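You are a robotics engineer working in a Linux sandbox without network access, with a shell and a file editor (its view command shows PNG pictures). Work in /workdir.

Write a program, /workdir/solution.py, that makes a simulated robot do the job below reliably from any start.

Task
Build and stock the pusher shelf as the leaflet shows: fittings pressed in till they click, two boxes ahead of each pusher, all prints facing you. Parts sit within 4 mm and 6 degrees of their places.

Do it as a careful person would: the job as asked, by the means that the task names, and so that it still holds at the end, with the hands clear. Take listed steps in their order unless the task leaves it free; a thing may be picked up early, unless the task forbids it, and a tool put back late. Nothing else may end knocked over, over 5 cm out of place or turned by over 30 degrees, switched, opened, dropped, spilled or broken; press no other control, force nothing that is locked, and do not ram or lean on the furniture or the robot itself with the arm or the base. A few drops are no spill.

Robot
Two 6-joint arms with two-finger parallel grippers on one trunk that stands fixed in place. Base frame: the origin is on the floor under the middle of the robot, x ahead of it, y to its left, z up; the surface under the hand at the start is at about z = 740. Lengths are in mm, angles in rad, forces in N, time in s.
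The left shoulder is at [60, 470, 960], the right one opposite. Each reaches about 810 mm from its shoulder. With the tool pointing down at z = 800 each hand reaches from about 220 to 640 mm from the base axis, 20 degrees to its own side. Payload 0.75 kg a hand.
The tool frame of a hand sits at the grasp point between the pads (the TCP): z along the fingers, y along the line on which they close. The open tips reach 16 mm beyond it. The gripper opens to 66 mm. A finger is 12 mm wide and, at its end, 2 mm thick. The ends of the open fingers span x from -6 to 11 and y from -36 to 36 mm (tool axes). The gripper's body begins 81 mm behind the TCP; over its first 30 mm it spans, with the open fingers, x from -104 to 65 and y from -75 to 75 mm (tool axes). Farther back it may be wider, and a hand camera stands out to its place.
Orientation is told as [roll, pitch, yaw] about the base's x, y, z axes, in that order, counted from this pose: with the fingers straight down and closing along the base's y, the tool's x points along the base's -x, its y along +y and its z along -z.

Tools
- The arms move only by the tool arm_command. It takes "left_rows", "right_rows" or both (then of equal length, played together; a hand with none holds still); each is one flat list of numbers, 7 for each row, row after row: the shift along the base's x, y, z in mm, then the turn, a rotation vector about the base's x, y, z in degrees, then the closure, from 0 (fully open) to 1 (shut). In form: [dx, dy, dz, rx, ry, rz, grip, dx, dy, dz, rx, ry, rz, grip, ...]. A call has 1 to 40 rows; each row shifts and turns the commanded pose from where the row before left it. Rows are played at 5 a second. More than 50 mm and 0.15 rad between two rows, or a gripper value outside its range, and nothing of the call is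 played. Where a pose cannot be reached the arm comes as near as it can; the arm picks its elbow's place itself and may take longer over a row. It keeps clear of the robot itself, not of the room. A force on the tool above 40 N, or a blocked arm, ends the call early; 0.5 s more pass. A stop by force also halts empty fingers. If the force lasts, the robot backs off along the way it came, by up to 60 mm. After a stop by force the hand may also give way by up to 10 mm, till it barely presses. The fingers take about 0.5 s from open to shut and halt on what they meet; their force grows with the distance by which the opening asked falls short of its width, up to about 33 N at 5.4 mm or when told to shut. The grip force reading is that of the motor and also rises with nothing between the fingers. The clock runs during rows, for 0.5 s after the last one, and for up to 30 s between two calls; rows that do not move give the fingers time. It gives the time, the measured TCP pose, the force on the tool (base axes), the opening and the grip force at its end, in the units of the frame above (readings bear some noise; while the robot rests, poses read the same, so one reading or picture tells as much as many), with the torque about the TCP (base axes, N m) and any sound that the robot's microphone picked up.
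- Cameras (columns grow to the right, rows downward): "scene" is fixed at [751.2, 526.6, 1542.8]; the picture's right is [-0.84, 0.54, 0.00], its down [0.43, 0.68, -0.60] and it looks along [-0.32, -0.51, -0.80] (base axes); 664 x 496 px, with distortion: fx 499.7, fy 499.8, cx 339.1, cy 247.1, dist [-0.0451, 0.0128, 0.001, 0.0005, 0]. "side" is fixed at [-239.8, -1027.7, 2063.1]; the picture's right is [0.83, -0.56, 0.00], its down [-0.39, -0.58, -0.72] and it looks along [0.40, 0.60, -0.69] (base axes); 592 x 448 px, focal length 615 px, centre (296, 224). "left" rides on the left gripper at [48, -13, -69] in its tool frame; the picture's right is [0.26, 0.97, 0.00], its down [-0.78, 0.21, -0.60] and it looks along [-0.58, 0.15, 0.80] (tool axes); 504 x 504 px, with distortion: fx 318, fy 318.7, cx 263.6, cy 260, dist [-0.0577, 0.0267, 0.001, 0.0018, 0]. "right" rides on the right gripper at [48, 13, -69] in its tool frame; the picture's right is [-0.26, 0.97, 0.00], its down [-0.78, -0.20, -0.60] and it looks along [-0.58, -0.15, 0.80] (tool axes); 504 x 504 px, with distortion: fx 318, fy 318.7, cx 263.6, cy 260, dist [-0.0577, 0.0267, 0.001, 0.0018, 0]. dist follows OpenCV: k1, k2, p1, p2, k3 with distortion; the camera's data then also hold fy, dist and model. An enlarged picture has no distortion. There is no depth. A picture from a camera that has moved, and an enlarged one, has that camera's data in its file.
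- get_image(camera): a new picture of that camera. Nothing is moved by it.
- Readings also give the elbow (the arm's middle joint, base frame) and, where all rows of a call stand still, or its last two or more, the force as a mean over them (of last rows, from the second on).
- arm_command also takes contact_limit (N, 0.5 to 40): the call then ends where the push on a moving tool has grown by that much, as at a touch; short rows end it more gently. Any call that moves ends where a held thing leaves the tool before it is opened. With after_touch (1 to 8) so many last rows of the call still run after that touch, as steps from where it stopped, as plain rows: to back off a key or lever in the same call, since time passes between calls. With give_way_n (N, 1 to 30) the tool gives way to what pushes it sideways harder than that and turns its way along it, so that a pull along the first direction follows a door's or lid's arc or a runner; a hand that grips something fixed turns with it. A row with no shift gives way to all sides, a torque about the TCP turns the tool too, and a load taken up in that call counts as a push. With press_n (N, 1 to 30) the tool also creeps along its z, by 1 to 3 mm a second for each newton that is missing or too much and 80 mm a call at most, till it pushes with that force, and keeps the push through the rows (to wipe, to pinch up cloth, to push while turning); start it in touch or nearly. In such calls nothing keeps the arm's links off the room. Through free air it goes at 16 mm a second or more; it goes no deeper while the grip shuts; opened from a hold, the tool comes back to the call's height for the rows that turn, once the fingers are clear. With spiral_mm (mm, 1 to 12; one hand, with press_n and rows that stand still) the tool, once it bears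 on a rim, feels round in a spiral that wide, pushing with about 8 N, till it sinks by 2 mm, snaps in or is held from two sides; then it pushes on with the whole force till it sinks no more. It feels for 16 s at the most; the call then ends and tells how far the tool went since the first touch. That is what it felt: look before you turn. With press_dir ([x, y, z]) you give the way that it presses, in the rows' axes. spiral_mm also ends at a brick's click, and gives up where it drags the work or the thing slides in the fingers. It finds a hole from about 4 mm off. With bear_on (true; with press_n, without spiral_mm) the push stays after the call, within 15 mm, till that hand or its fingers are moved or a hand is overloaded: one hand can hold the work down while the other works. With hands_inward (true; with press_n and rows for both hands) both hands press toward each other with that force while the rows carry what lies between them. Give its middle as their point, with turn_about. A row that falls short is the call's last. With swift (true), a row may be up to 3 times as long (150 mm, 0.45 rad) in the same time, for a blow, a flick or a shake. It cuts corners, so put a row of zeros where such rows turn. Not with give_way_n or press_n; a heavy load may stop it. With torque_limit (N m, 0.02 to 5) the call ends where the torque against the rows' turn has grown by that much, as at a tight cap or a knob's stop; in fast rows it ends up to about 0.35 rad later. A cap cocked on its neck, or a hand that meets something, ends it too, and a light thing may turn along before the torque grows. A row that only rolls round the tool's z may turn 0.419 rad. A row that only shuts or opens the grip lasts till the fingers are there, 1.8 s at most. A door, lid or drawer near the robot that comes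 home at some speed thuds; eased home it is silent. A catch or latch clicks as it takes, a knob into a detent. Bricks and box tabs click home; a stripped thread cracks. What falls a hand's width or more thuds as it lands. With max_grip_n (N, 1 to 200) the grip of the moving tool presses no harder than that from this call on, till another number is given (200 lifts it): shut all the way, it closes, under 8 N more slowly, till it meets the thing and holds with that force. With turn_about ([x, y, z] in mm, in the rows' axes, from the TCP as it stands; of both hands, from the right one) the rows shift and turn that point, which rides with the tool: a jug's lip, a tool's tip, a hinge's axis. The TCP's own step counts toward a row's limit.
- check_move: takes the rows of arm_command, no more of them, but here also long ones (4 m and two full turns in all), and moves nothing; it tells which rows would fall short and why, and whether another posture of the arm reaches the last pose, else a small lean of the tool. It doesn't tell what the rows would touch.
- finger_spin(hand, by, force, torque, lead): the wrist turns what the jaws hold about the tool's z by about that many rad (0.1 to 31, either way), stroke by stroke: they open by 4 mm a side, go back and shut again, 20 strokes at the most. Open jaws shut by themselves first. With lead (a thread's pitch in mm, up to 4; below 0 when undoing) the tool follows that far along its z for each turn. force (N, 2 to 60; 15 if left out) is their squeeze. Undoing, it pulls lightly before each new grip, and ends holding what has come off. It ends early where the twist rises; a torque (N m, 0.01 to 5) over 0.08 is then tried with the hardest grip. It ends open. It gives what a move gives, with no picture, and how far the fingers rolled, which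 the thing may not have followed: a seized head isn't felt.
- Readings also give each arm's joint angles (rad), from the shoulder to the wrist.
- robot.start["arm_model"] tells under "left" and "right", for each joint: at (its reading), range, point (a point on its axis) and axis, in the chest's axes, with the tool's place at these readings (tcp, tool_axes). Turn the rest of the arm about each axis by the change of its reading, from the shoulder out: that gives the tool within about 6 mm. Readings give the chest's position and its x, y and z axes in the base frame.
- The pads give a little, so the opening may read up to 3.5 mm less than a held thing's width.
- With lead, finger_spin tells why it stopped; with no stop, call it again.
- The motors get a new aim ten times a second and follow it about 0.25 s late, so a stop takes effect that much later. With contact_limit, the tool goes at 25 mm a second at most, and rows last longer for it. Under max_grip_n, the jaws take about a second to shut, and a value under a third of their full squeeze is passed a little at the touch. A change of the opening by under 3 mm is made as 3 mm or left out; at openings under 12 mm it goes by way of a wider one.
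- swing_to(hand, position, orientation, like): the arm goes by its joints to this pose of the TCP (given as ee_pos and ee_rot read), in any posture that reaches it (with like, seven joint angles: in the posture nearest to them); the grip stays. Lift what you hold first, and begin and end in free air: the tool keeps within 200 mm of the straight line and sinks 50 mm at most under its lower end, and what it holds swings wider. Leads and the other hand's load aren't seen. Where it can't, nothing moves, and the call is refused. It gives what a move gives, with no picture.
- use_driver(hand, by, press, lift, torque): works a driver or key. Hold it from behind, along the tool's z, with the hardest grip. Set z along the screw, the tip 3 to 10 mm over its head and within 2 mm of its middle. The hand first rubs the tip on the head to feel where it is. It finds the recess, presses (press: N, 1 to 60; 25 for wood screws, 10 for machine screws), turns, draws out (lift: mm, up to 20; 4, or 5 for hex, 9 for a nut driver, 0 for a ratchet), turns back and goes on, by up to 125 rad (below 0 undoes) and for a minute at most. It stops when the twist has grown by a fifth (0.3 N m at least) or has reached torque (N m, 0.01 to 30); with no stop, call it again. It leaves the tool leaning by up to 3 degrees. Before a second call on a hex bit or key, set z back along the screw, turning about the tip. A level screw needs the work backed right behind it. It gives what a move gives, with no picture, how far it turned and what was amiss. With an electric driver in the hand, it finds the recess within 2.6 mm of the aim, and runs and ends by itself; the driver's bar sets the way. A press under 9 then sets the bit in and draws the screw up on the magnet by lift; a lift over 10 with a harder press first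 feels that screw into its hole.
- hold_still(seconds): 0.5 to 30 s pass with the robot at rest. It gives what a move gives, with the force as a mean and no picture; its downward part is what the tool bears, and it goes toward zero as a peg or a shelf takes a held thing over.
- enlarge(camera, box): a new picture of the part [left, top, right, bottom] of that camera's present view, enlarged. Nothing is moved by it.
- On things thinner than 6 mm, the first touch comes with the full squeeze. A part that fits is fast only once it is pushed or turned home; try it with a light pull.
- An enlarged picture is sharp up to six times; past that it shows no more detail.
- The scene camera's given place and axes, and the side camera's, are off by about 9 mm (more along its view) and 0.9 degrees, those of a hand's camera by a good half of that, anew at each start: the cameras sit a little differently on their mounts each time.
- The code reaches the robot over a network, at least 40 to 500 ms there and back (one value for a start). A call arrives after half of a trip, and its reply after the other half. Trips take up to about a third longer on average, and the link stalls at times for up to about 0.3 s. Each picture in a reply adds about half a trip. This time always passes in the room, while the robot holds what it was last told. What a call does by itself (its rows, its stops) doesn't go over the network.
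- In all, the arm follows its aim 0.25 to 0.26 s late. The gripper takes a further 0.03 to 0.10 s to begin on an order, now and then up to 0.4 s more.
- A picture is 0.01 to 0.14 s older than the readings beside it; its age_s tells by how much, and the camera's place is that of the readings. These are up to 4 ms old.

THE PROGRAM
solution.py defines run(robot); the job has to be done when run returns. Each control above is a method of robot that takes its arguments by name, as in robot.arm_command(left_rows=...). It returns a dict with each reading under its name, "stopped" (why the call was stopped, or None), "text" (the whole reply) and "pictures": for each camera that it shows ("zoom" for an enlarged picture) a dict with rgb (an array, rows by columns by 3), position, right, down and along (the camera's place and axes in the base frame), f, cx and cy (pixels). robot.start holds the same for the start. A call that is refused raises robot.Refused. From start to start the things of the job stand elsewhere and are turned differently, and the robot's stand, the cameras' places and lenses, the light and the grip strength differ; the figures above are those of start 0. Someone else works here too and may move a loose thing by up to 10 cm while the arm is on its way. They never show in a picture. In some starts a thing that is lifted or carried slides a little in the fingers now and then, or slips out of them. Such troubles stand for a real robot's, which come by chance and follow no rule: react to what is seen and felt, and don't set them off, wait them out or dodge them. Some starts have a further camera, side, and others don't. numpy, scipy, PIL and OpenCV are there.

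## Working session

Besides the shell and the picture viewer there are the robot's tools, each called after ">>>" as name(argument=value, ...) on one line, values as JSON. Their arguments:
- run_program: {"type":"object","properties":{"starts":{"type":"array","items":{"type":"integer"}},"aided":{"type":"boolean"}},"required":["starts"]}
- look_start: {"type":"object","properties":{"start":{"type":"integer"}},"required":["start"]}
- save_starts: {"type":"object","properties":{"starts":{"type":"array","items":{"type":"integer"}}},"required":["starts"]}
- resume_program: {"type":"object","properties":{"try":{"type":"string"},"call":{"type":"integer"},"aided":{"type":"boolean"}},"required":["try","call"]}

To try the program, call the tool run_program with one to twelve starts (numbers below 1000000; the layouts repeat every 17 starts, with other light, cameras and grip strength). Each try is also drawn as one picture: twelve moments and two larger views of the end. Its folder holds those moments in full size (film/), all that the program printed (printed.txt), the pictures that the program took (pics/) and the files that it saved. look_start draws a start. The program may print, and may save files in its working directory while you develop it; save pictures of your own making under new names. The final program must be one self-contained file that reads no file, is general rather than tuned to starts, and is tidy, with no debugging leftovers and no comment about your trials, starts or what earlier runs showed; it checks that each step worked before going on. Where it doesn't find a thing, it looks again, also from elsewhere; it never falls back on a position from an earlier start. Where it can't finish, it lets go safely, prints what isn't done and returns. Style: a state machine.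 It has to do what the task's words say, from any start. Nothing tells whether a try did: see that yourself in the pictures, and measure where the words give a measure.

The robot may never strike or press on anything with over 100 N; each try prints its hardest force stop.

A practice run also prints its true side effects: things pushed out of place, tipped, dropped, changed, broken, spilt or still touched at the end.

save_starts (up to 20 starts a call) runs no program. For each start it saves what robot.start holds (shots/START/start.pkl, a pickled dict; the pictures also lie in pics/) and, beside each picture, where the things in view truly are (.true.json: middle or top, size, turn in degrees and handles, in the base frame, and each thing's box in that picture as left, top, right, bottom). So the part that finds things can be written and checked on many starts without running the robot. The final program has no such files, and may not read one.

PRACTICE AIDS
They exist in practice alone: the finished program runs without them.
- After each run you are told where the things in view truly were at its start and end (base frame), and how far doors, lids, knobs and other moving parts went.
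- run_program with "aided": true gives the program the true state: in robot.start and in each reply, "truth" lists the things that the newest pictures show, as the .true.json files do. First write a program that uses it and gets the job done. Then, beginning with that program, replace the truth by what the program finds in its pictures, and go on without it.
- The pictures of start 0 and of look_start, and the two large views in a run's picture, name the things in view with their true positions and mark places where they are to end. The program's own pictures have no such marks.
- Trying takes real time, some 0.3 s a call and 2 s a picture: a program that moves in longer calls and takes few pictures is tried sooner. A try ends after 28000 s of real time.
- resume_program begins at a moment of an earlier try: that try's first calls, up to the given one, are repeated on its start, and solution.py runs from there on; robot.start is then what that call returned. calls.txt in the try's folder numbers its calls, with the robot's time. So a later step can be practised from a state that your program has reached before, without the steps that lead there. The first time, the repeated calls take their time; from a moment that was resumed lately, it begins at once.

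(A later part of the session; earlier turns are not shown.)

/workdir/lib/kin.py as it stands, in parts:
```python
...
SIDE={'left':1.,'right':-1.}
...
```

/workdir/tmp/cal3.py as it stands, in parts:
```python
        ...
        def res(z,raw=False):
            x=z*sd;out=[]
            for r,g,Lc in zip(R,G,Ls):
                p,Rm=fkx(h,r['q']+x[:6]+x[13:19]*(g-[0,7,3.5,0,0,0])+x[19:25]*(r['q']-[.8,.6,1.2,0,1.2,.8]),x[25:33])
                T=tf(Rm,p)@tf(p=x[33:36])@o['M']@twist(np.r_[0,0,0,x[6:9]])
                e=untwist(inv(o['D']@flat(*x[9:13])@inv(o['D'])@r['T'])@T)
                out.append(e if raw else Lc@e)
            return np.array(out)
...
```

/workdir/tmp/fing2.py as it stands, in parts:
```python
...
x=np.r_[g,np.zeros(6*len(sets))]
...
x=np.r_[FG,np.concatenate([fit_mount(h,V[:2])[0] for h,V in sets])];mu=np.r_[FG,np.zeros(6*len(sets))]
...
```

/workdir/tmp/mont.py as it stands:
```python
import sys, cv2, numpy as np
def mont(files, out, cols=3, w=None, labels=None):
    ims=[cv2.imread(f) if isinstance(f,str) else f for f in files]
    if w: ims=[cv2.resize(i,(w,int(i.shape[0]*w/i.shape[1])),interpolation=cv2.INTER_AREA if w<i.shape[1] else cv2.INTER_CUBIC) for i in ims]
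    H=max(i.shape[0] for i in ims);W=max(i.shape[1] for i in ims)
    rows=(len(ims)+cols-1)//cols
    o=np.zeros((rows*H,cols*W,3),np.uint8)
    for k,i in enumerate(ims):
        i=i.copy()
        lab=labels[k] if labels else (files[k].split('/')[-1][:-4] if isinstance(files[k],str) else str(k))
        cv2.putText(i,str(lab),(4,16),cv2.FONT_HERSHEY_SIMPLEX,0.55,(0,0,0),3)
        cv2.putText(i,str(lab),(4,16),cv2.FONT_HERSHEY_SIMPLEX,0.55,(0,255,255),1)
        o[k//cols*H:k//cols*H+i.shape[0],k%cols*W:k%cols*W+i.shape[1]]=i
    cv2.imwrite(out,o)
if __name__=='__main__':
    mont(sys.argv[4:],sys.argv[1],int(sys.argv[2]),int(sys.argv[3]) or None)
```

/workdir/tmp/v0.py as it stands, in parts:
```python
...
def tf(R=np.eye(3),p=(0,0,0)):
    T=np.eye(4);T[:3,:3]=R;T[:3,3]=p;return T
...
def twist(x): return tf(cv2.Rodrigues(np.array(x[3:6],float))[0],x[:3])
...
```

```bash
cd /workdir; cat lib/kin.py; cat tmp/v0.py; cat lib/exp.py
```

```text
import numpy as np, cv2, json, pickle
from scipy.spatial.transform import Rotation as Rot
np.set_printoptions(suppress=True,precision=2,linewidth=170)
R0=np.diag([-1.,1,-1])
SIDE={'left':1.,'right':-1.}
SH={'left':np.array([60.,470,960]),'right':np.array([60.,-470,960])}
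LIM=np.array([[-3.054,3.054],[-1.815,1.222],[0.035,3.107],[-3.054,3.054],[-1.833,2.199],[-3.054,3.054]])
def rpy(r,p,y): return Rot.from_euler('xyz',[r,p,y],degrees=True).as_matrix()@R0
def Rz(a): c,s=np.cos(a),np.sin(a); return np.array([[c,-s,0],[s,c,0],[0,0,1]])
def Ry(a): c,s=np.cos(a),np.sin(a); return np.array([[c,0,s],[0,1,0],[-s,0,c]])
def Rx(a): c,s=np.cos(a),np.sin(a); return np.array([[1,0,0],[0,c,-s],[0,s,c]])
def fk(h,q):
    s=-SIDE[h]
    A=Rz(s*q[0])@Ry(q[1]); e=SH[h]+A@[59.55,0,300]
    B=A@Ry(q[2]); w=e+B@[0,0,300.]
    R=B@Rz(s*q[3])@Ry(q[4])@Rz(s*q[5])
    return w+R@[0,0,199.7],R
def ik(h,p,R):
    s=-SIDE[h]
    w=p-R[:,2]*199.7-SH[h]
    a=np.arctan2(w[1],w[0]); r=np.hypot(w[0],w[1]); d=np.linalg.norm(w)
    L1=np.hypot(59.55,300);L2=300.;off=np.arctan2(59.55,300)
    c=(d*d-L1*L1-L2*L2)/(2*L1*L2)
    if c>1: return None
    b=np.arccos(c)
    q1=np.arctan2(r,w[2])-np.arctan2(L2*np.sin(b),L1+L2*c)-off
    q2=b+off
    M=(Rz(a)@Ry(q1+q2)).T@R
    q4=np.arccos(np.clip(M[2,2],-1,1))
    return np.array([s*a,q1,q2,s*np.arctan2(M[1,2],M[0,2]),q4,s*np.arctan2(M[2,1],-M[2,0])])
def look(h,target,dist,az,el,spin=0):
    """tool pose whose camera looks at target from azimuth az (direction of view), el below the horizon"""
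    az,el=np.radians([az,el])
    al=np.array([np.cos(el)*np.cos(az),np.cos(el)*np.sin(az),-np.sin(el)])
    R=Rz(az)@Ry(np.radians(36-90)+el)@R0@Rz(np.radians(spin))
    return np.array(target,float)-al*dist-R@[48,-13*SIDE[h],-69],R
class B:
    def __init__(s,robot):
        s.r=robot; s.last=robot.start; s.cmd={}; s.grip={'left':0.,'right':0.}; s.log=[]
        for h in s.grip: s.cmd[h]=s.pose(h)
    def pose(s,h):
        return np.array(s.last[h+'_ee_pos'],float), Rot.from_euler('xyz',s.last[h+'_ee_rot']).as_matrix()@R0
    def q(s,h): return np.delete(np.array(s.last[h+'_joint angles']),2)
    def move(s,h,p,R,g=None,step=40,hold=0,**kw):
        p0,Rc=s.cmd[h]; p=np.array(p,float)
        if ik(h,p,R) is None: print('UNREACHABLE',h,p); return
        if g is not None: s.grip[h]=g
        rv=Rot.from_matrix(R@Rc.T).as_rotvec()
        n=min(40-hold,max(1,int(np.ceil(max(np.linalg.norm(p-p0)/step,np.linalg.norm(rv)/0.13)))))
        row=list((p-p0)/n)+list(np.degrees(rv)/n)+[s.grip[h]]
        s.last=s.r.arm_command(**{h+'_rows':[float(x) for x in row*n+([0]*6+[s.grip[h]])*hold]},**kw)
        s.cmd[h]=(p,R)
        q,Q=s.pose(h)
        print(h,'to',p.round(1),'err',(q-p).round(1),np.degrees(Rot.from_matrix(Q@R.T).as_rotvec()).round(1),'F',s.last[h+'_contact_force'],'w',s.last[h+'_width'],'stop',s.last['stopped'],[k for k in s.last if 'reach' in k or 'sound' in k])
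        return s.last
    def shot(s,cam,box=None,tag=''):
        r=s.r.get_image(camera=cam) if box is None else s.r.enlarge(camera=cam,box=box)
        p=r['pictures'][cam if box is None else 'zoom']
        s.log.append(dict(cam=cam,pic=p,tag=tag,truth=r.get('truth'),state={k:v for k,v in s.last.items() if k not in('pictures','truth','text')}))
        return p
    def save(s): pickle.dump(s.log,open('log.pkl','wb'))
    def cam(s,h):
        p,R=s.pose(h); k=SIDE[h]
        C=np.array([[0.26*k,0.97,0],[-0.78,0.205*k,-0.6],[-0.577,0.153*k,0.802]]).T
        return p+R@[48,-13*k,-69],R@C
    def zoom(s,h,pt,rad,tag=''):
        p,C=s.cam(h); v=C.T@(np.array(pt,float)-p); u=v[:2]/v[2]*318+[263.6,260]; r=max(42,rad/v[2]*318)
        u=np.clip(u,r,504-r)
        return s.shot(h,[int(u[0]-r),int(u[1]-r),int(u[0]+r),int(u[1]+r)],tag)
    def jmove(s,h,q1,g=None,hold=2,**kw):
        p0,Rc=s.cmd[h]; q0=ik(h,p0,Rc)
        if g is not None: s.grip[h]=g
        n=1
        while True:
            P=[(p0,Rc)]+[fk(h,q0+(q1-q0)*k/n) for k in range(1,n+1)]
            rows=[list(b[0]-a[0])+list(np.degrees(Rot.from_matrix(b[1]@a[1].T).as_rotvec()))+[s.grip[h]] for a,b in zip(P,P[1:])]
            A=np.array(rows)
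            if np.linalg.norm(A[:,:3],axis=1).max()<48 and np.linalg.norm(A[:,3:6],axis=1).max()<8.3: break
            n+=1
        rows+=[[0]*6+[s.grip[h]]]*hold
        for k in range(0,len(rows),40):
            s.last=s.r.arm_command(**{h+'_rows':[float(x) for r in rows[k:k+40] for x in r]},**kw)
            bad=[k for k in s.last if 'reach' in k]
            if bad or s.last['stopped']: print('BAD',s.last['stopped'],[s.last[k] for k in bad])
        s.cmd[h]=P[-1]
        s.log.append(dict(tag='move',h=h,cmd=q1,state={k:v for k,v in s.last.items() if k not in('pictures','truth','text')}))
def okq(q,m=0.12): return q is not None and (q>LIM[:,0]+m).all() and (q<LIM[:,1]-m).all() and q[4]>0.25 and q[2]>0.6
import sys,pickle
sys.path.insert(0,'/workdir/tmp')
from mont import mont
exec(open('/workdir/lib/kin.py').read())
from scipy.ndimage import gaussian_filter1d
def tf(R=np.eye(3),p=(0,0,0)):
    T=np.eye(4);T[:3,:3]=R;T[:3,3]=p;return T
def inv(T): return tf(T[:3,:3].T,-T[:3,:3].T@T[:3,3])
def twist(x): return tf(cv2.Rodrigues(np.array(x[3:6],float))[0],x[:3])
def untwist(T): return np.r_[T[:3,3],Rot.from_matrix(T[:3,:3]).as_rotvec()]
def app(T,X): return X@T[:3,:3].T+T[:3,3]
def flat(x,y,z,a): return tf(Rz(a),(x,y,z))
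class View:
    def __init__(s,pic):
        s.rgb=pic['rgb']; s.f=np.array([pic['f'],pic.get('fy',pic['f'])]); s.c=np.array([pic['cx'],pic['cy']]); s.dist=pic.get('dist')
        U,_,V=np.linalg.svd(np.array([pic['right'],pic['down'],pic['along']]).T)
        s.T=tf(U@V,pic['position']); s.img=s.rgb.astype(np.float32); s.h,s.w=s.rgb.shape[:2]
        s.free=np.ones((s.h,s.w),np.uint8)
    def px(s,X):
        u=X[...,:2]/np.maximum(X[...,2:],1.)
        if s.dist is not None:
            k1,k2,p1,p2=s.dist[:4]; r=np.minimum((u*u).sum(-1,keepdims=True),2.); x,y=u[...,:1],u[...,1:]
            u=u*(1+k1*r+k2*r*r)+np.concatenate([2*p1*x*y+p2*(r+2*x*x),p1*(r+2*y*y)+2*p2*x*y],-1)
        return u*s.f+s.c
    def seen(s,X):
        u=np.round(s.px(X)).astype(int)
        ok=(X[...,2]>20)&(u[...,0]>2)&(u[...,1]>2)&(u[...,0]<s.w-3)&(u[...,1]<s.h-3)
        return ok&(s.free[u[...,1].clip(0,s.h-1),u[...,0].clip(0,s.w-1)]>0)
def cands(v,A,B,pol,reach,K=4,g0=0.012):
    d=B-A; n=np.stack([d[:,1],-d[:,0]],1)/np.linalg.norm(d,axis=1)[:,None]
    R=int(reach)+4; t=np.arange(-R,R+1); al=np.linspace(0.05,0.95,9)
    P=(A[:,None,None]+al[None,:,None,None]*d[:,None,None]+t[None,None,:,None]*n[:,None,None]).astype(np.float32).reshape(-1,len(t),2)
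    S=cv2.remap(v.img,P,None,cv2.INTER_LINEAR,borderMode=cv2.BORDER_REPLICATE).reshape(len(A),9,len(t),3).mean(1)
    ok=cv2.remap(v.free,P,None,cv2.INTER_NEAREST).reshape(len(A),9,len(t)).min(1)
    G=gaussian_filter1d(S,1.,axis=1,order=1)
    g=np.where(pol[:,None]==0,np.sqrt((G*G).mean(2)),np.maximum(G.mean(2)*pol[:,None],0))
    a,b,c=g[:,3:-5],g[:,4:-4],g[:,5:-3]
    pk=np.where((b>a)&(b>=c)&(ok[:,4:-4]>0),b/(S.mean(2)[:,4:-4]+20),0)
    i=np.argsort(-pk,1)[:,:K]; r=np.arange(len(A))[:,None]
    off=t[4:-4][i]+(0.5*(a-c)/np.minimum(a-2*b+c,-1e-9))[r,i].clip(-.5,.5)
    return n,off,pk[r,i]
def nominal(h):
    k=SIDE[h]; al=np.array([-0.577,0.1526*k,0.8024]); r=np.array([0.1526*k,0.577,0]); r/=np.linalg.norm(r); al/=np.linalg.norm(al)
    return tf(np.array([r,np.cross(al,r),al]).T,[47.9,-12.7*k,-69])
def gfit(terms,x0,mu,sd,reaches,g0=0.015,verbose=False):
    """terms: (view, fn(x)->(A,B) cam-frame ends, pol)"""
    x=np.array(x0,float)
    for reach in reaches:
        data=[]
        for v,fn,pol in terms:
            A,B=fn(x); ok=v.seen(A)&v.seen(B); a,b=v.px(A),v.px(B); ok&=np.linalg.norm(a-b,axis=1)>2
            if ok.sum()==0: continue
            n,off,g=cands(v,a[ok],b[ok],pol[ok],reach)
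            mid=lambda y,fn=fn,v=v,ok=ok:(lambda AB:(v.px(AB[0][ok])+v.px(AB[1][ok]))/2)(fn(y))
            m0=mid(x); J=np.stack([((mid(x+e*sd*1e-3)-m0)*n).sum(1)/1e-3 for e in np.eye(len(x))],1)
            data.append((J,off,g*g/(g*g+g0*g0)))
        J,off,s=[np.concatenate(z) for z in zip(*data)]
        d=np.zeros(len(x))
        for sg in np.geomspace(reach/2,max(0.6,reach/6),6):
            r=off-(J@d)[:,None]; w=s*np.exp(-r*r/2/sg/sg); w/=w.sum(1,keepdims=True)+0.1
            W=w.sum(1)/sg**2; H=J.T@(J*W[:,None])+np.eye(len(x))
            d+=np.linalg.solve(H,J.T@(w*r).sum(1)/sg**2-((x-mu)/sd+d))
        x+=d*sd
    r=off-(J@d)[:,None]
    gfit.H=H/np.outer(sd,sd)
    return x,(s*np.exp(-r*r/2)).max(1),np.sqrt(np.diag(np.linalg.inv(H)))*sd
def split(segs,n):
    A=[];B=[]
    for (a,b),k in zip(segs,n):
        t=np.linspace(0,1,k+1)[:,None]; P=np.array(a)*(1-t)+np.array(b)*t; A.append(P[:-1]);B.append(P[1:])
    return np.concatenate(A),np.concatenate(B)
FG=[8.2,-1.4,0,-0.1,2,14.1,14.2,-14.6,3.35,17,17]
def fedges(w):
    xa,xb,ya,yb,yc,xd,yd,xe,ye,za,zb=FG
    S=[];n=[];pol=[]
    for sy in(1,-1):
        P=lambda x,y,z:np.array([x,sy*(y+w/2),z])
        A,B,C,D,E=P(xa,ya,za),P(xb,yb,zb),P(xa,yc,za),P(xd,yd,-12),P(xe,ye,-20)
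        S+=[(C*.95+D*.05,D),(E,B*.95+E*.05),(B*.85+A*.15,A*.85+B*.15)];n+=[5,5,3];pol+=[sy]*13
    return *split(S,n),np.array(pol,float)
def mount_of(h,x): return tf(p=x[:3])@nominal(h)@twist(np.r_[0,0,0,x[3:]])
def fit_mount(h,VW):
    T=[]
    for v,w in VW:
        A,B,pol=fedges(w)
        T.append((v,lambda x,A=A,B=B:(app(inv(mount_of(h,x)),A),app(inv(mount_of(h,x)),B)),pol))
    x,s,_=gfit(T,np.zeros(6),np.zeros(6),np.array([4,4,4,.006,.006,.006]),[50,30,20,10,6,3,3],g0=0.05)
    return x,s.mean()
HULLS=[np.array([[8,0,16],[8,2,16],[-2,0,16],[-2,2,16],[18,3.5,-32],[18,22,-32],[-19,4,-32],[-19,22,-32]],float),
       np.array([[18,3.5,-30],[18,22,-30],[-19,4,-32],[-19,22,-32],[25,4,-38],[25,24,-38],[27,4.5,-48],[27,25,-48],[-22,5,-50],[-22,25,-50]],float)]
def mask_fingers(v,M,w,grow=7):
    m=np.zeros_like(v.free)
    for sy in(1,-1):
        for H in HULLS:
            X=app(inv(M),(H+[0,w/2,0])*[1,sy,1]);X[:,2]=np.maximum(X[:,2],8)
            u=X[:,:2]/X[:,2:]*v.f+v.c
            cv2.fillConvexPoly(m,cv2.convexHull(u.astype(np.int32)),1)
    v.free=1-cv2.dilate(m,np.ones((grow,grow),np.uint8))
def cuboid(lo,hi):
    lo,hi=np.array(lo,float),np.array(hi,float);E=[]
    for k in range(3):
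        i,j=(k+1)%3,(k+2)%3
        for si in(-1,1):
            for sj in(-1,1):
                a=lo.copy();a[i]=hi[i] if si>0 else lo[i];a[j]=hi[j] if sj>0 else lo[j];b=a.copy();b[k]=hi[k]
                E.append((a,b,np.eye(3)[i]*si,np.eye(3)[j]*sj))
    return E
def silhouette(E,eye,step,tone):
    S=[];n=[];pol=[]
    for a,b,n1,n2 in E:
        f1,f2=n1@(eye-a)>0,n2@(eye-a)>0
        if f1!=f2:
            k=max(1,int(np.linalg.norm(b-a)/step));S.append((a,b));n.append(k)
            pol+=[-tone*np.sign(np.cross(b-a,a-eye)@(n1+n2))]*k
    return *split(S,n),np.array(pol)
def draw(v,A,B,s=None,im=None,k=1):
    if im is None: im=cv2.resize((255*(v.rgb[:,:,::-1]/255.)**0.7).astype(np.uint8),None,fx=k,fy=k,interpolation=cv2.INTER_CUBIC)
    ok=v.seen(A)&v.seen(B)
    for i,(a,b) in enumerate(zip(v.px(A[ok]),v.px(B[ok]))):
        a,b=(a+.5)*k-.5,(b+.5)*k-.5
        cv2.line(im,tuple(((a*.8+b*.2)*16).astype(int)),tuple(((b*.8+a*.2)*16).astype(int)),(0,255,0) if s is None or s[i]>0.4 else (0,0,255),1,cv2.LINE_AA,4)
    return im
PLAY=np.array([6.5,12,11,3.5,5,7])*1e-3
def FK(h,q): p,R=fk(h,q); return tf(R,p)
def IK(h,T): return ik(h,T[:3,3],T[:3,:3])
class Arm:
    def __init__(s,b,h):
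        s.b=b;s.h=h;s.off=np.zeros(6);s.M=nominal(h);s.lead=np.zeros(6);s.g=0.
    @property
    def q(s):
        l=s.b.last;return ik(s.h,np.array(l[s.h+'_ee_pos']),Rot.from_euler('xyz',l[s.h+'_ee_rot']).as_matrix()@R0)
    @property
    def T(s): return FK(s.h,s.q+s.off)
    @property
    def F(s): return np.array(s.b.last[s.h+'_contact_force'])
    @property
    def w(s): return s.b.last[s.h+'_width']
    def rows(s,Q,mm=45,deg=8):
        rows=[]
        for q0,q1 in zip(Q,Q[1:]):
            n=1
            while True:
                P=[FK(s.h,q0+(q1-q0)*k/n) for k in range(n+1)]
                A=np.array([np.r_[b[:3,3]-a[:3,3],np.degrees(Rot.from_matrix(b[:3,:3]@a[:3,:3].T).as_rotvec()),s.g] for a,b in zip(P,P[1:])])
                if np.linalg.norm(A[:,:3],axis=1).max()<mm and np.linalg.norm(A[:,3:6],axis=1).max()<deg: break
                n+=1
            rows+=list(A)
        return rows
    def send(s,rows,hold=0,**kw):
        rows=list(rows)+[np.r_[np.zeros(6),s.g]]*hold
        for k in range(0,len(rows),40):
            r=s.b.last=s.b.r.arm_command(**{s.h+'_rows':[float(x) for r in rows[k:k+40] for x in r]},**kw)
            s.b.n+=1
            odd={k:v for k,v in r.items() if not k.startswith(('left_','right_','chest','truth','pict','text','time','right joints','left joints')) and v}
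            if odd: print('  ',s.b.n,odd)
            if r['stopped']: break
        return r
    def step(s,dq,mm=45,hold=0,path=None,**kw):
        q0=s.q
        want=np.sign(dq)*PLAY*0.8
        extra=np.where((abs(dq)>0.0008)&((want-s.lead)*np.sign(dq)>0),want-s.lead,0)
        Q=[q0,q0+dq+extra] if path is None else [q0]+[q+extra for q in path]
        r=s.send(s.rows(Q,mm),hold,**kw)
        got=s.q-q0
        s.lead=np.where(abs(got)>0.003,np.sign(got)*PLAY,np.clip(s.lead+dq+extra-got,-PLAY,PLAY))
        return r
    def err(s,T):
        E=s.T;return np.r_[T[:3,3]-E[:3,3],np.degrees(Rot.from_matrix(T[:3,:3]@E[:3,:3].T).as_rotvec())]
    def go(s,T,tol=3,mm=45,line=False,n=8,**kw):
        q=IK(s.h,T)-s.off;path=None
        if line:
            A=s.T;e=s.err(T);k=int(max(np.linalg.norm(e[:3])/min(mm*.9,15),np.linalg.norm(e[3:])/4))+1
            path=[IK(s.h,tf(Rot.from_rotvec(np.radians(e[3:])*i/k).as_matrix()@A[:3,:3],A[:3,3]+e[:3]*i/k))-s.off for i in range(1,k+1)]
        r=s.step(q-s.q,mm,path=path,**kw)
        for i in range(n):
            e=s.err(T)
            if r['stopped'] or (np.linalg.norm(e[:3])<tol and np.linalg.norm(e[3:])<tol*0.6): break
            r=s.step(q-s.q,min(mm,10),**kw)
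        return i
    def grip(s,g,**kw):
        s.g=g;return s.send([],1,**kw)
class X:
    def __init__(s,robot):
        s.r=robot;s.last=robot.start;s.log=[];s.n=0;s.A={h:Arm(s,h) for h in SIDE};s.truth=robot.start.get('truth')
    def shot(s,cam,box=None,tag=''):
        r=s.r.get_image(camera=cam) if box is None else s.r.enlarge(camera=cam,box=box);s.n+=1
        p=r['pictures'][cam if box is None else 'zoom'];s.truth=r.get('truth')
        s.log.append(dict(cam=cam,pic=p,tag=tag,n=s.n,truth=r.get('truth'),T={h:a.T for h,a in s.A.items()},state={k:v for k,v in s.last.items() if k not in('pictures','truth','text')}))
        return p
    def zoom(s,cam,pt,rad,tag=''):
        v=View(s.r.start['pictures'][cam]) if cam in s.r.start.get('pictures',{}) else View(s.shot(cam))
        T=s.A[cam].T@s.A[cam].M if cam in SIDE else v.T
        c=app(inv(T),np.array(pt,float));u=v.px(c);r=max(42,rad/c[2]*v.f[0]);u=np.clip(u,r,[v.w-r,v.h-r])
        return s.shot(cam,[int(u[0]-r),int(u[1]-r),int(u[0]+r),int(u[1]+r)],tag)
    def find(s,name,near=None):
        c=[t for t in s.truth if name in t['name']]
        if near is not None: c.sort(key=lambda t:np.linalg.norm(np.array(t['centre'])[:2]-near[:2]))
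        return c[0] if c else None
    def say(s,name,near=None):
        t=s.find(name,near);print('   truth',name,t and (t['centre'],t['yaw'],t['tilt']))
    def save(s): pickle.dump(s.log,open('log.pkl','wb'))
```

View /workdir/start0/pics/000_scene.png

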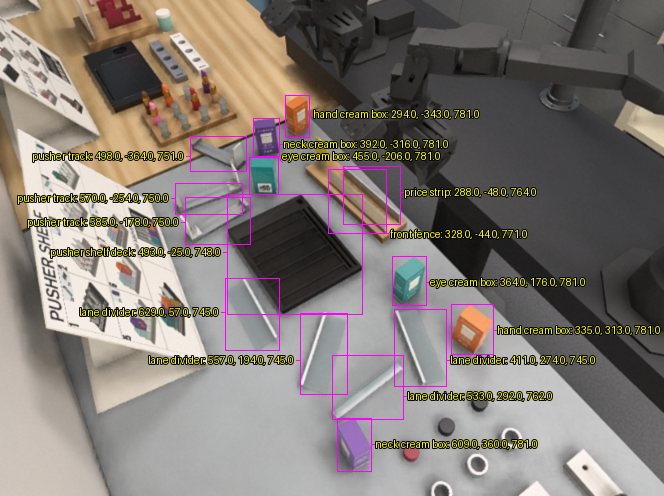

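```bash
cd /workdir; cat tmp/cal3.py; cat tmp/mont.py; python3 -c "
import json
t=json.load(open('shots/0/pics/000_scene.true.json'))
print(json.dumps(t)[:3500])
"; ls shots/0/pics
```

```text
exec(open('/workdir/tmp/cal2.py').read().split("if __name__")[0])
def fkx(h,q,Lx):
    s=-SIDE[h]
    A=Rx(Lx[3])@Ry(Lx[4])@Rz(s*q[0])@Ry(q[1]); e=SH[h]+Lx[5:8]+A@[59.55,0,300+Lx[0]]
    B=A@Ry(q[2]); w=e+B@[0,0,300.+Lx[1]]
    R=B@Rz(s*q[3])@Ry(q[4])@Rz(s*q[5])
    return w+R@[0,0,199.7+Lx[2]],R
for model in ('off','off g','off g mount','off g mount len'):
    print(model);tot=[]
    for (st,h),o in O.items():
        R=[r for r in o['R'] if r['s']>0.7]
        G=np.array([grav(h,r['q']) for r in R])
        Ls=[np.linalg.cholesky(r['H']).T for r in R]
        sd=np.r_[[.03]*6,[.005]*3,[1,1,1,.005],np.array([0,.003,.005,.02,.02,.02])*(' g' in model),np.array([.01]*6)*('gain' in model),np.array([3,3,3])*('len' in model),np.array([.01,.01,3,3,3])*('base' in model),np.array([2,2,2])*('mount' in model)]
        def res(z,raw=False):
            x=z*sd;out=[]
            for r,g,Lc in zip(R,G,Ls):
                p,Rm=fkx(h,r['q']+x[:6]+x[13:19]*(g-[0,7,3.5,0,0,0])+x[19:25]*(r['q']-[.8,.6,1.2,0,1.2,.8]),x[25:33])
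                T=tf(Rm,p)@tf(p=x[33:36])@o['M']@twist(np.r_[0,0,0,x[6:9]])
                e=untwist(inv(o['D']@flat(*x[9:13])@inv(o['D'])@r['T'])@T)
                out.append(e if raw else Lc@e)
            return np.array(out)
        z=np.zeros(len(sd));w=np.ones(len(R))
        for it in range(3):
            e=res(z);J=np.stack([(res(z+1e-3*d)-e)/1e-3 for d in np.eye(len(z))],-1);dz=0*z
            for k in range(15):
                H=np.einsum('nia,nib,n->ab',J,J,w/4)+np.eye(len(z));dz=-np.linalg.solve(H,np.einsum('nia,ni,n->a',J,e,w/4)+z)
                c=((e+J@dz)**2).mean(1);w=1/(1+c/np.median(c)/2)**2
            z+=dz
        x=z*sd;e=res(z,True);tot.append(np.median(c)**.5)
        print(st,h[0],'%.2f'%np.median(c)**.5,np.median(abs(e),0)*[1,1,1,57,57,57],*(['g',np.degrees(x[14:19]).round(2)] if model.endswith(' g') else []),*(['k',100*(x[19:25])] if 'gain' in model else []),*([x[25:28]] if 'len' in model else []),*([x[33:36],x[6:9]*57] if model.endswith('mount') else []),*([x[28:30]*57,x[30:33]] if 'base' in model else []))
    print(np.mean(tot))
import sys, cv2, numpy as np
def mont(files, out, cols=3, w=None, labels=None):
    ims=[cv2.imread(f) if isinstance(f,str) else f for f in files]
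    if w: ims=[cv2.resize(i,(w,int(i.shape[0]*w/i.shape[1])),interpolation=cv2.INTER_AREA if w<i.shape[1] else cv2.INTER_CUBIC) for i in ims]
    H=max(i.shape[0] for i in ims);W=max(i.shape[1] for i in ims)
    rows=(len(ims)+cols-1)//cols
    o=np.zeros((rows*H,cols*W,3),np.uint8)
    for k,i in enumerate(ims):
        i=i.copy()
        lab=labels[k] if labels else (files[k].split('/')[-1][:-4] if isinstance(files[k],str) else str(k))
        cv2.putText(i,str(lab),(4,16),cv2.FONT_HERSHEY_SIMPLEX,0.55,(0,0,0),3)
        cv2.putText(i,str(lab),(4,16),cv2.FONT_HERSHEY_SIMPLEX,0.55,(0,255,255),1)
        o[k//cols*H:k//cols*H+i.shape[0],k%cols*W:k%cols*W+i.shape[1]]=i
    cv2.imwrite(out,o)
if __name__=='__main__':
    mont(sys.argv[4:],sys.argv[1],int(sys.argv[2]),int(sys.argv[3]) or None)
{"time_s": 0.0, "things": [{"name": "pusher shelf deck", "centre": [493.0, -25.0, 748.0], "size": [228.0, 177.0, 16.0], "yaw": -90.0, "tilt": 0, "foot_top_z": [740.0, 756.0], "box": [227, 194, 362, 314]}, {"name": "eye cream box", "centre": [364.0, 176.0, 781.0], "size": [48.0, 28.0, 82.0], "yaw": -174.0, "tilt": 0, "foot_top_z": [740.0, 822.0], "box": [392, 256, 426, 305]}, {"name": "eye cream box", "centre": [455.0, -206.0, 781.0], "size": [48.0, 28.0, 82.0], "yaw": -36.0, "tilt": 0, "foot_top_z": [740.0, 822.0], "box": [249, 157, 278, 194]}, {"name": "neck cream box", "centre": [609.0, 360.0, 781.0], "size": [48.0, 28.0, 82.0], "yaw": 85.0, "tilt": 0, "foot_top_z": [740.0, 822.0], "box": [337, 418, 371, 471]}, {"name": "neck cream box", "centre": [392.0, -316.0, 781.0], "size": [48.0, 28.0, 82.0], "yaw": 159.0, "tilt": 0, "foot_top_z": [740.0, 822.0], "box": [253, 118, 279, 156]}, {"name": "hand cream box", "centre": [335.0, 313.0, 781.0], "size": [48.0, 28.0, 82.0], "yaw": 103.0,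 "tilt": 0, "foot_top_z": [740.0, 822.0], "box": [451, 304, 493, 354]}, {"name": "hand cream box", "centre": [294.0, -343.0, 781.0], "size": [48.0, 28.0, 82.0], "yaw": -167.0, "tilt": 0, "foot_top_z": [740.0, 822.0], "box": [285, 95, 309, 137]}, {"name": "price strip", "centre": [288.0, -48.0, 764.0], "size": [180.0, 3.0, 36.0], "yaw": -84.0, "tilt": 0, "foot_top_z": [746.0, 782.0], "box": [343, 166, 400, 224]}, {"name": "lane divider", "centre": [557.0, 194.0, 745.0], "size": [14.0, 140.0, 44.0], "yaw": 132.0, "tilt": 98, "foot_top_z": [735.0, 755.0], "box": [300, 313, 347, 394]}, {"name": "lane divider", "centre": [629.0, 57.0, 745.0], "size": [14.0, 140.0, 44.0], "yaw": -3.0, "tilt": 98, "foot_top_z": [735.0, 755.0], "box": [225, 278, 279, 350]}, {"name": "lane divider", "centre": [411.0, 274.0, 745.0], "size": [14.0, 140.0, 44.0], "yaw": 162.0, "tilt": 98, "foot_top_z": [735.0, 755.0], "box": [394, 309, 446, 386]}, {"name": "lane divider", "centre": [533.0, 292.0, 762.0], "size": [14.0, 140.0, 44.0], "yaw": -86.0, "tilt": 0, "foot_top_z": [740.0, 784.0], "box": [332, 355, 403, 419]}, {"name": "front fence", "centre": [328.0, -44.0, 771.0], "size": [180.0, 4.0, 55.0], "yaw": -84.0, "tilt": 0, "foot_top_z": [744.0, 799.0], "box": [328, 169, 386, 233]}, {"name": "pusher track", "centre": [585.0, -178.0, 750.0], "size": [30.0, 140.0, 21.0], "yaw": 97.0, "tilt": 0, "foot_top_z": [740.0, 761.0], "box": [185, 197, 250, 244]}, {"name": "pusher track", "centre": [570.0, -254.0, 750.0], "size": [30.0, 140.0, 21.0], "yaw": -96.0, "tilt": 0, "foot_top_z": [740.0, 761.0], "box": [175, 183, 242, 214]}, {"name": "pusher track", "centre": [498.0, -364.0, 751.0], "size": [30.0, 140.0, 21.0], "yaw": -155.0, "tilt": 0, "foot_top_z": [740.0, 761.0], "box": [190, 136, 246, 171]}]}
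000_left.json
000_left.png
000_left.true.json
000_right.json
000_right.png
000_right.true.json
000_scene.json
000_scene.png
000_scene.true.json
000_side.json
000_side.png
000_side.true.json
```

```bash
cd /workdir; cat tmp/cal2.py; cat tmp/cal1.py | head -60; python3 - <<'E'
import pickle,sys
sys.path.insert(0,'tmp')
from mont import mont
L=pickle.load(open('runs/004_start0/log.pkl','rb'))
P=[l for l in L if 'pic' in l]
print([(i,l['tag'],l['cam'],l['pic']['rgb'].shape[0]) for i,l in enumerate(P)])
idx=[16,17,18,19,20,21]
mont([P[i]['pic']['rgb'][:,:,::-1] for i in idx],'tmp/a.png',3,504,idx)
E
```

```text
exec(open('/workdir/tmp/v0.py').read())
from scipy.optimize import least_squares
O=pickle.load(open('tmp/cal1.pkl','rb'))
def grav(h,q):
    """gravity torques (Nm) about each joint, rough masses"""
    s=-SIDE[h];A0=Rz(s*q[0]);A=A0@Ry(q[1]);e=A@[59.55,0,300];Bm=A@Ry(q[2]);w=e+Bm@[0,0,300.];C=Bm@Rz(s*q[3]);Dm=C@Ry(q[4]);R=Dm@Rz(s*q[5])
    ms=[(0.8,A@[20,0,206]),(0.45,e+Bm@[0,0,105]),(0.41,e+Bm@[0,0,250]),(0.12,w+Dm@[0,0,45]),(0.6,w+R@[-12,0,105])]
    ax=[(np.array([0,0,s]),np.zeros(3),0),(A0[:,1],np.zeros(3),0),(A0[:,1],e,1),(s*Bm[:,2],w,3),(C[:,1],w,3),(s*R[:,2],w,4)]
    return np.array([sum(a@np.cross(c-p,[0,0,-9.81*m]) for m,c in ms[k:])/1000 for a,p,k in ax])
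if __name__=='__main__':
  for model in ('off','off+g','off+g+dir','off+g+sg','off+g+dir+len'):
    print(model)
    for (st,h),o in O.items():
        R=[r for r in o['R'] if r['s']>0.7]
        G=np.array([grav(h,r['q']) for r in R]);Dr=np.array([np.tanh((r['cmd']-r['prev'])/0.02) for r in R])
        Ls=[np.linalg.cholesky(r['H']).T for r in R]
        sd=np.r_[[.03]*6,[.005]*3,[1,1,1,.005],np.array([0,.005,.005,.02,.02,.05])*('g' in model),np.array([.005]*6)*('dir' in model or 'sg' in model),np.array([3,3,3,3,.01,.01])*('len' in model)]
        def res(z,raw=False):
            x=z*sd;out=[]
            for r,g,d,Lc in zip(R,G,Dr,Ls):
                if 'sg' in model: d=np.tanh(g/0.02)
                p,Rm=fk(h,r['q']+x[:6]+x[13:19]*g+x[19:25]*d)
                p=p+Rm[:,2]*x[25]+(p-SH[h])*x[26]/600
                p=p+np.cross([x[29],x[30],0],p-SH[h]);Rm=Rx(x[29])@Ry(x[30])@Rm
                T=tf(Rm,p)@o['M']@twist(np.r_[0,0,0,x[6:9]])
                e=untwist(inv(o['D']@flat(*x[9:13])@inv(o['D'])@r['T'])@T)
                out.append(e if raw else Lc@e)
            return np.array(out) if raw else np.r_[np.concatenate(out)/2,z]
        f=least_squares(res,np.zeros(len(sd)),loss='soft_l1',max_nfev=15);x=f.x*sd;e=res(f.x,True)
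        print(st,h[0],'rms %.2f'%np.sqrt((f.fun**2).mean()),np.median(abs(e),0)*[1,1,1,57,57,57],'off',np.degrees(x[:6]).round(1),*(['g',np.degrees(x[14:19]).round(2)] if 'g' in model else []),*(['d',np.degrees(x[19:25])] if 'dir' in model or 'sg' in model else []),*([x[25:27]] if 'len' in model else []))
  X=[(r['q']-r['cmd'],np.sign(r['cmd']-r['prev']),grav(h,r['q']),r['cmd']-r['prev']) for (st,h),o in O.items() for r in o['R']]
  E,S,G,DD=[np.array(z) for z in zip(*X)]
  for j in range(6):
    k=abs(DD[:,j])>0.06
    A=np.c_[np.ones(len(E)),S[:,j],G[:,j],S[:,j]*abs(G[:,j])][k];c=np.linalg.lstsq(A,E[k,j],rcond=None)[0];print(j,c*1000,(E[k,j]-A@c).std()*1000,G[:,j].mean())
exec(open('/workdir/tmp/v0.py').read())
DE=cuboid([-114,-88.5,0],[114,88.5,16])
out={};ims=[]
for st in (0,2,10,13):
    L=pickle.load(open(f'runs/005_start{st}/log.pkl','rb'))
    import json
    t=[t for t in json.load(open(f'shots/{st}/pics/000_scene.true.json'))['things'] if 'deck' in t['name']][0]
    D=flat(*t['centre'][:2],740,np.radians(t['yaw']))
    for h in SIDE:
        xm,sc=fit_mount(h,[(View(l['pic']),l['state'][h+'_width']) for l in L if l['tag']=='fing' and l['cam']==h][:2])
        M=mount_of(h,xm);R=[]
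        for i,l in enumerate(L):
            if l['tag']!='cal' or l['cam']!=h: continue
            v=View(l['pic']);mask_fingers(v,M,66)
            T0=v.T@inv(nominal(h))@M
            x=np.zeros(6)
            for sched in ([45,35,25,15],[10,6,4,3]):
                A,B,pol=silhouette(DE,(inv(D)@T0@twist(x))[:3,3],12,-1)
                fn=lambda x:(app(inv(T0@twist(x))@D,A),app(inv(T0@twist(x))@D,B))
                x,s,sd=gfit([(v,fn,pol)],x,np.zeros(6),np.array([12,12,12,.05,.05,.05]),sched,g0=0.08)
            R.append(dict(H=gfit.H,T=T0@twist(x),x=x,s=s.mean(),n=len(s),sd=sd,q=np.delete(l['state'][h+'_joint angles'],2),state=l['state'],cmd=L[i-1]['cmd'],prev=[m for m in L[:i-1] if m['tag']=='move' and m['h']==h][-1]['cmd'],Tr=v.T,i=i))
            if st==10 and len(R)%5==0: ims.append(draw(v,*fn(x)))
        out[st,h]=dict(M=M,R=R,D=D)
        print(st,h,xm[:3],round(sc,2),'score',np.sort([r['s'] for r in R])[[0,3,12]],'sd',np.median([r['sd'] for r in R],0)*[1,1,1,57,57,57],'x',np.mean([r['x'] for r in R],0)*[1,1,1,57,57,57],np.std([r['x'] for r in R],0)*[1,1,1,57,57,57])
pickle.dump(out,open('tmp/cal1.pkl','wb'))
mont(ims[:8],'tmp/a.png',4,400)
[(0, 'deck', 'right', 504), (1, 'deckc', 'right', 504), (2, 'deckc', 'right', 504), (3, 'deckc', 'right', 504), (4, 'deckc', 'right', 504), (5, 'deck', 'right', 504), (6, 'deck', 'right', 504), (7, 'leaf', 'right', 504), (8, 'leaf', 'right', 504), (9, 'leaf', 'right', 504), (10, 'leaf', 'right', 504), (11, 'leaf', 'right', 504), (12, 'leaf', 'right', 504), (13, 'leaf', 'right', 504), (14, 'leaf', 'right', 504), (15, 'leaf', 'right', 504), (16, 'track', 'right', 504), (17, 'track', 'right', 504), (18, 'track', 'right', 504), (19, 'track', 'right', 504), (20, 'track', 'right', 504), (21, 'track', 'right', 504), (22, 'track',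 'right', 504), (23, 'track', 'right', 504), (24, 'stand', 'right', 504), (25, 'flag', 'right', 504), (26, 'stand', 'right', 504), (27, 'deck', 'left', 504), (28, 'deck', 'left', 504), (29, 'div', 'left', 504), (30, 'div', 'left', 504), (31, 'div', 'left', 504), (32, 'div', 'left', 504), (33, 'div', 'left', 504), (34, 'div', 'left', 504), (35, 'stand', 'left', 504), (36, 'stand', 'left', 504)]
```

View /workdir/tmp/a.png

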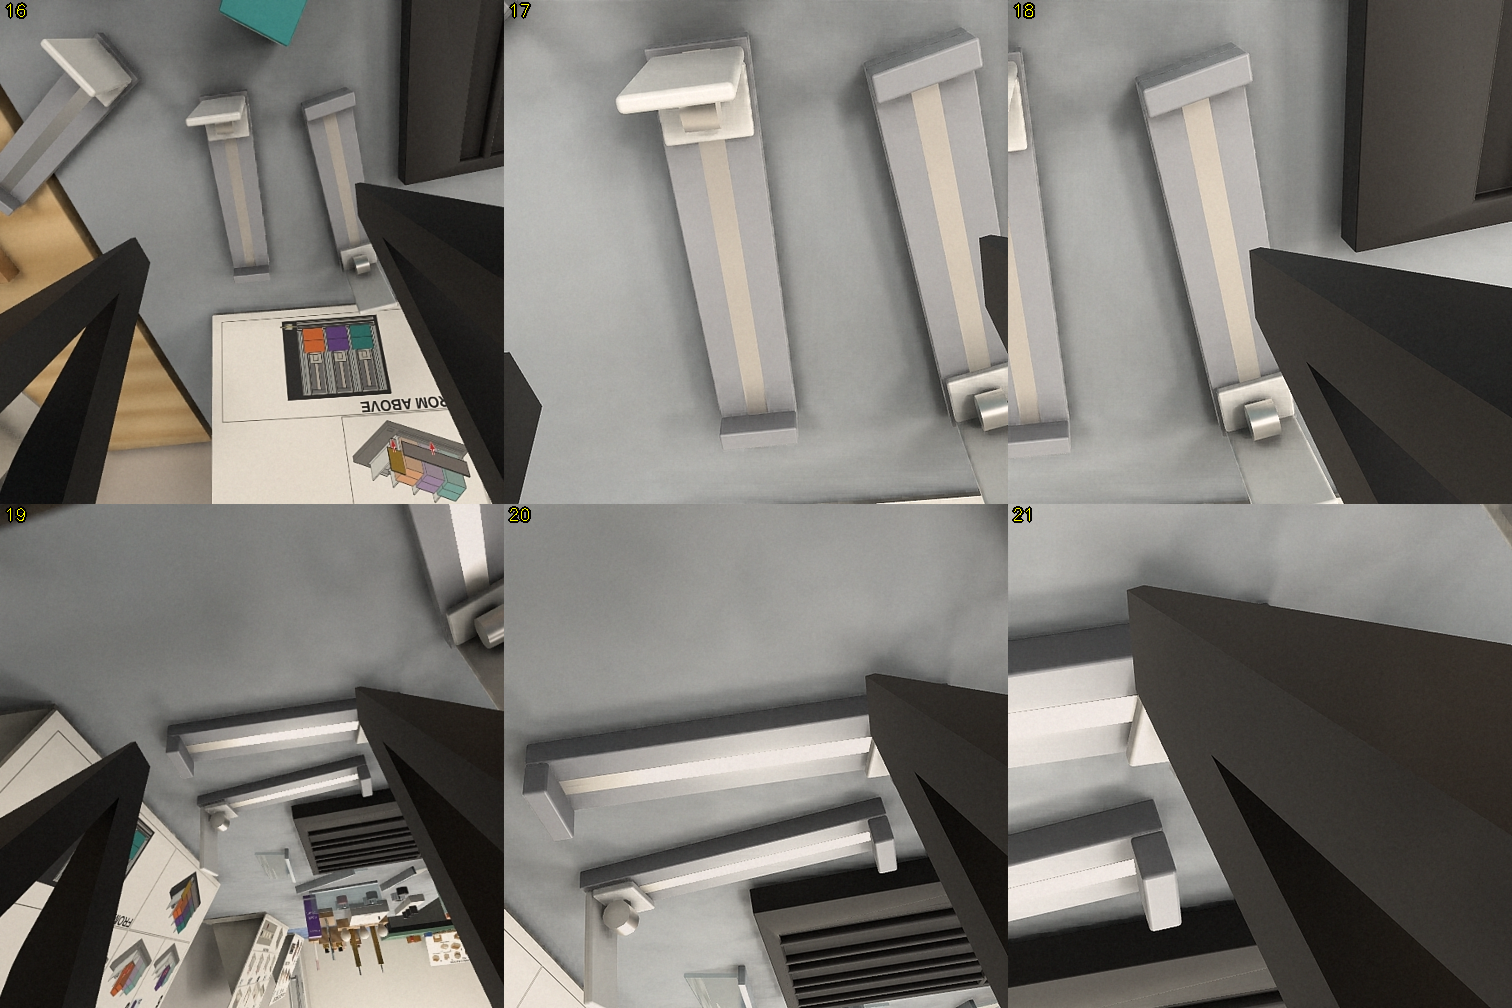

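```bash
cd /workdir; cat > tmp/cal4.py <<'E'
src=open('/workdir/tmp/cal3.py').read()
src=src.replace("for model in ('off','off g','off g mount','off g mount len'):","CAL={}\nfor model in ('off mount',):")
src=src.replace("        x=z*sd;e=res(z,True);","        x=z*sd;CAL[st,h]=(x[:6].round(5).tolist(),(tf(p=x[33:36])@o['M']@twist(np.r_[0,0,0,x[6:9]])).round(5).tolist(),o['M'].round(5).tolist(),x[9:13].round(4).tolist());e=res(z,True);")
exec(src)
open('/workdir/lib/cal.py','w').write('CAL='+repr(CAL)+'''
def setcal(b,st):
    for h in SIDE:
        b.A[h].off=np.array(CAL[st,h][0]);b.A[h].M=np.array(CAL[st,h][1])
''')
for k,v in CAL.items(): print(k,np.degrees(v[0]),v[3])
E
python3 tmp/cal4.py
python3 - <<'E'
import pickle,sys
sys.path.insert(0,'/workdir/tmp')
from mont import mont
L=pickle.load(open('/workdir/runs/004_start0/log.pkl','rb'))
P=[l for l in L if 'pic' in l]
idx=[22,23,24,25,26,35,36,30,31,32,33,34]
mont([P[i]['pic']['rgb'][:,:,::-1] for i in idx],'/workdir/tmp/a.png',4,450,idx)
E
```

```text
off mount
0 l 2.11 [1.28 1.01 0.76 0.17 0.11 0.09] [ 2.02 -0.98 -2.88] [-0.61  0.02  0.02]
0 r 2.74 [0.67 1.57 0.61 0.21 0.1  0.12] [ 1.34  1.06 -2.  ] [-0.51 -0.15 -0.22]
2 l 2.10 [1.55 1.91 0.7  0.29 0.21 0.14] [ 1.72  0.48 -1.15] [-0.3  -0.25 -0.18]
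2 r 1.89 [0.63 0.97 0.26 0.16 0.11 0.08] [ 0.32  1.31 -0.6 ] [-0.37 -0.15 -0.07]
10 l 2.25 [1.54 1.43 0.64 0.2  0.22 0.13] [ 1.13 -0.16 -0.59] [-0.58 -0.19 -0.08]
10 r 3.02 [1.68 1.88 1.17 0.22 0.2  0.17] [ 1.95 -0.1  -0.46] [-0.31  0.   -0.06]
13 l 2.30 [1.13 1.03 0.57 0.22 0.18 0.1 ] [-0.2  -1.78 -1.71] [-0.24  0.06  0.14]
13 r 2.83 [1.76 1.72 0.73 0.18 0.24 0.14] [ 1.24 -0.59  0.54] [-0.52  0.   -0.01]
2.4047072869937858
(0, 'left') [ 0.32  0.14 -0.2  -0.58 -0.56 -0.03] [1.4139, 1.1281, 1.5495, 0.0015]
(0, 'right') [-0.44 -0.28  0.36  0.91 -0.35 -3.02] [-0.4376, 0.6282, 2.2404, 0.0025]
(2, 'left') [-0.87 -0.51  0.6   1.47  1.17 -0.53] [1.6454, -0.8973, 0.8272, 0.0118]
(2, 'right') [-0.76 -0.41  0.43  1.29  0.9   1.77] [0.9056, 0.6237, 0.9506, -0.0001]
(10, 'left') [ 0.59 -0.2   0.36 -1.46 -0.99 -1.95] [1.4988, -1.7177, 1.1473, -0.0005]
(10, 'right') [ 1.48 -0.13  0.25 -3.24 -3.06 -2.39] [4.8287, 2.4762, 1.8305, 0.013]
(13, 'left') [-1.33  0.28 -0.3   1.54  3.22 -1.65] [-1.6673, -2.7111, 1.3726, 0.0099]
(13, 'right') [ 0.11 -0.47  0.58 -1.37  0.76 -0.99] [1.0909, -1.7486, 1.366, -0.0091]
```

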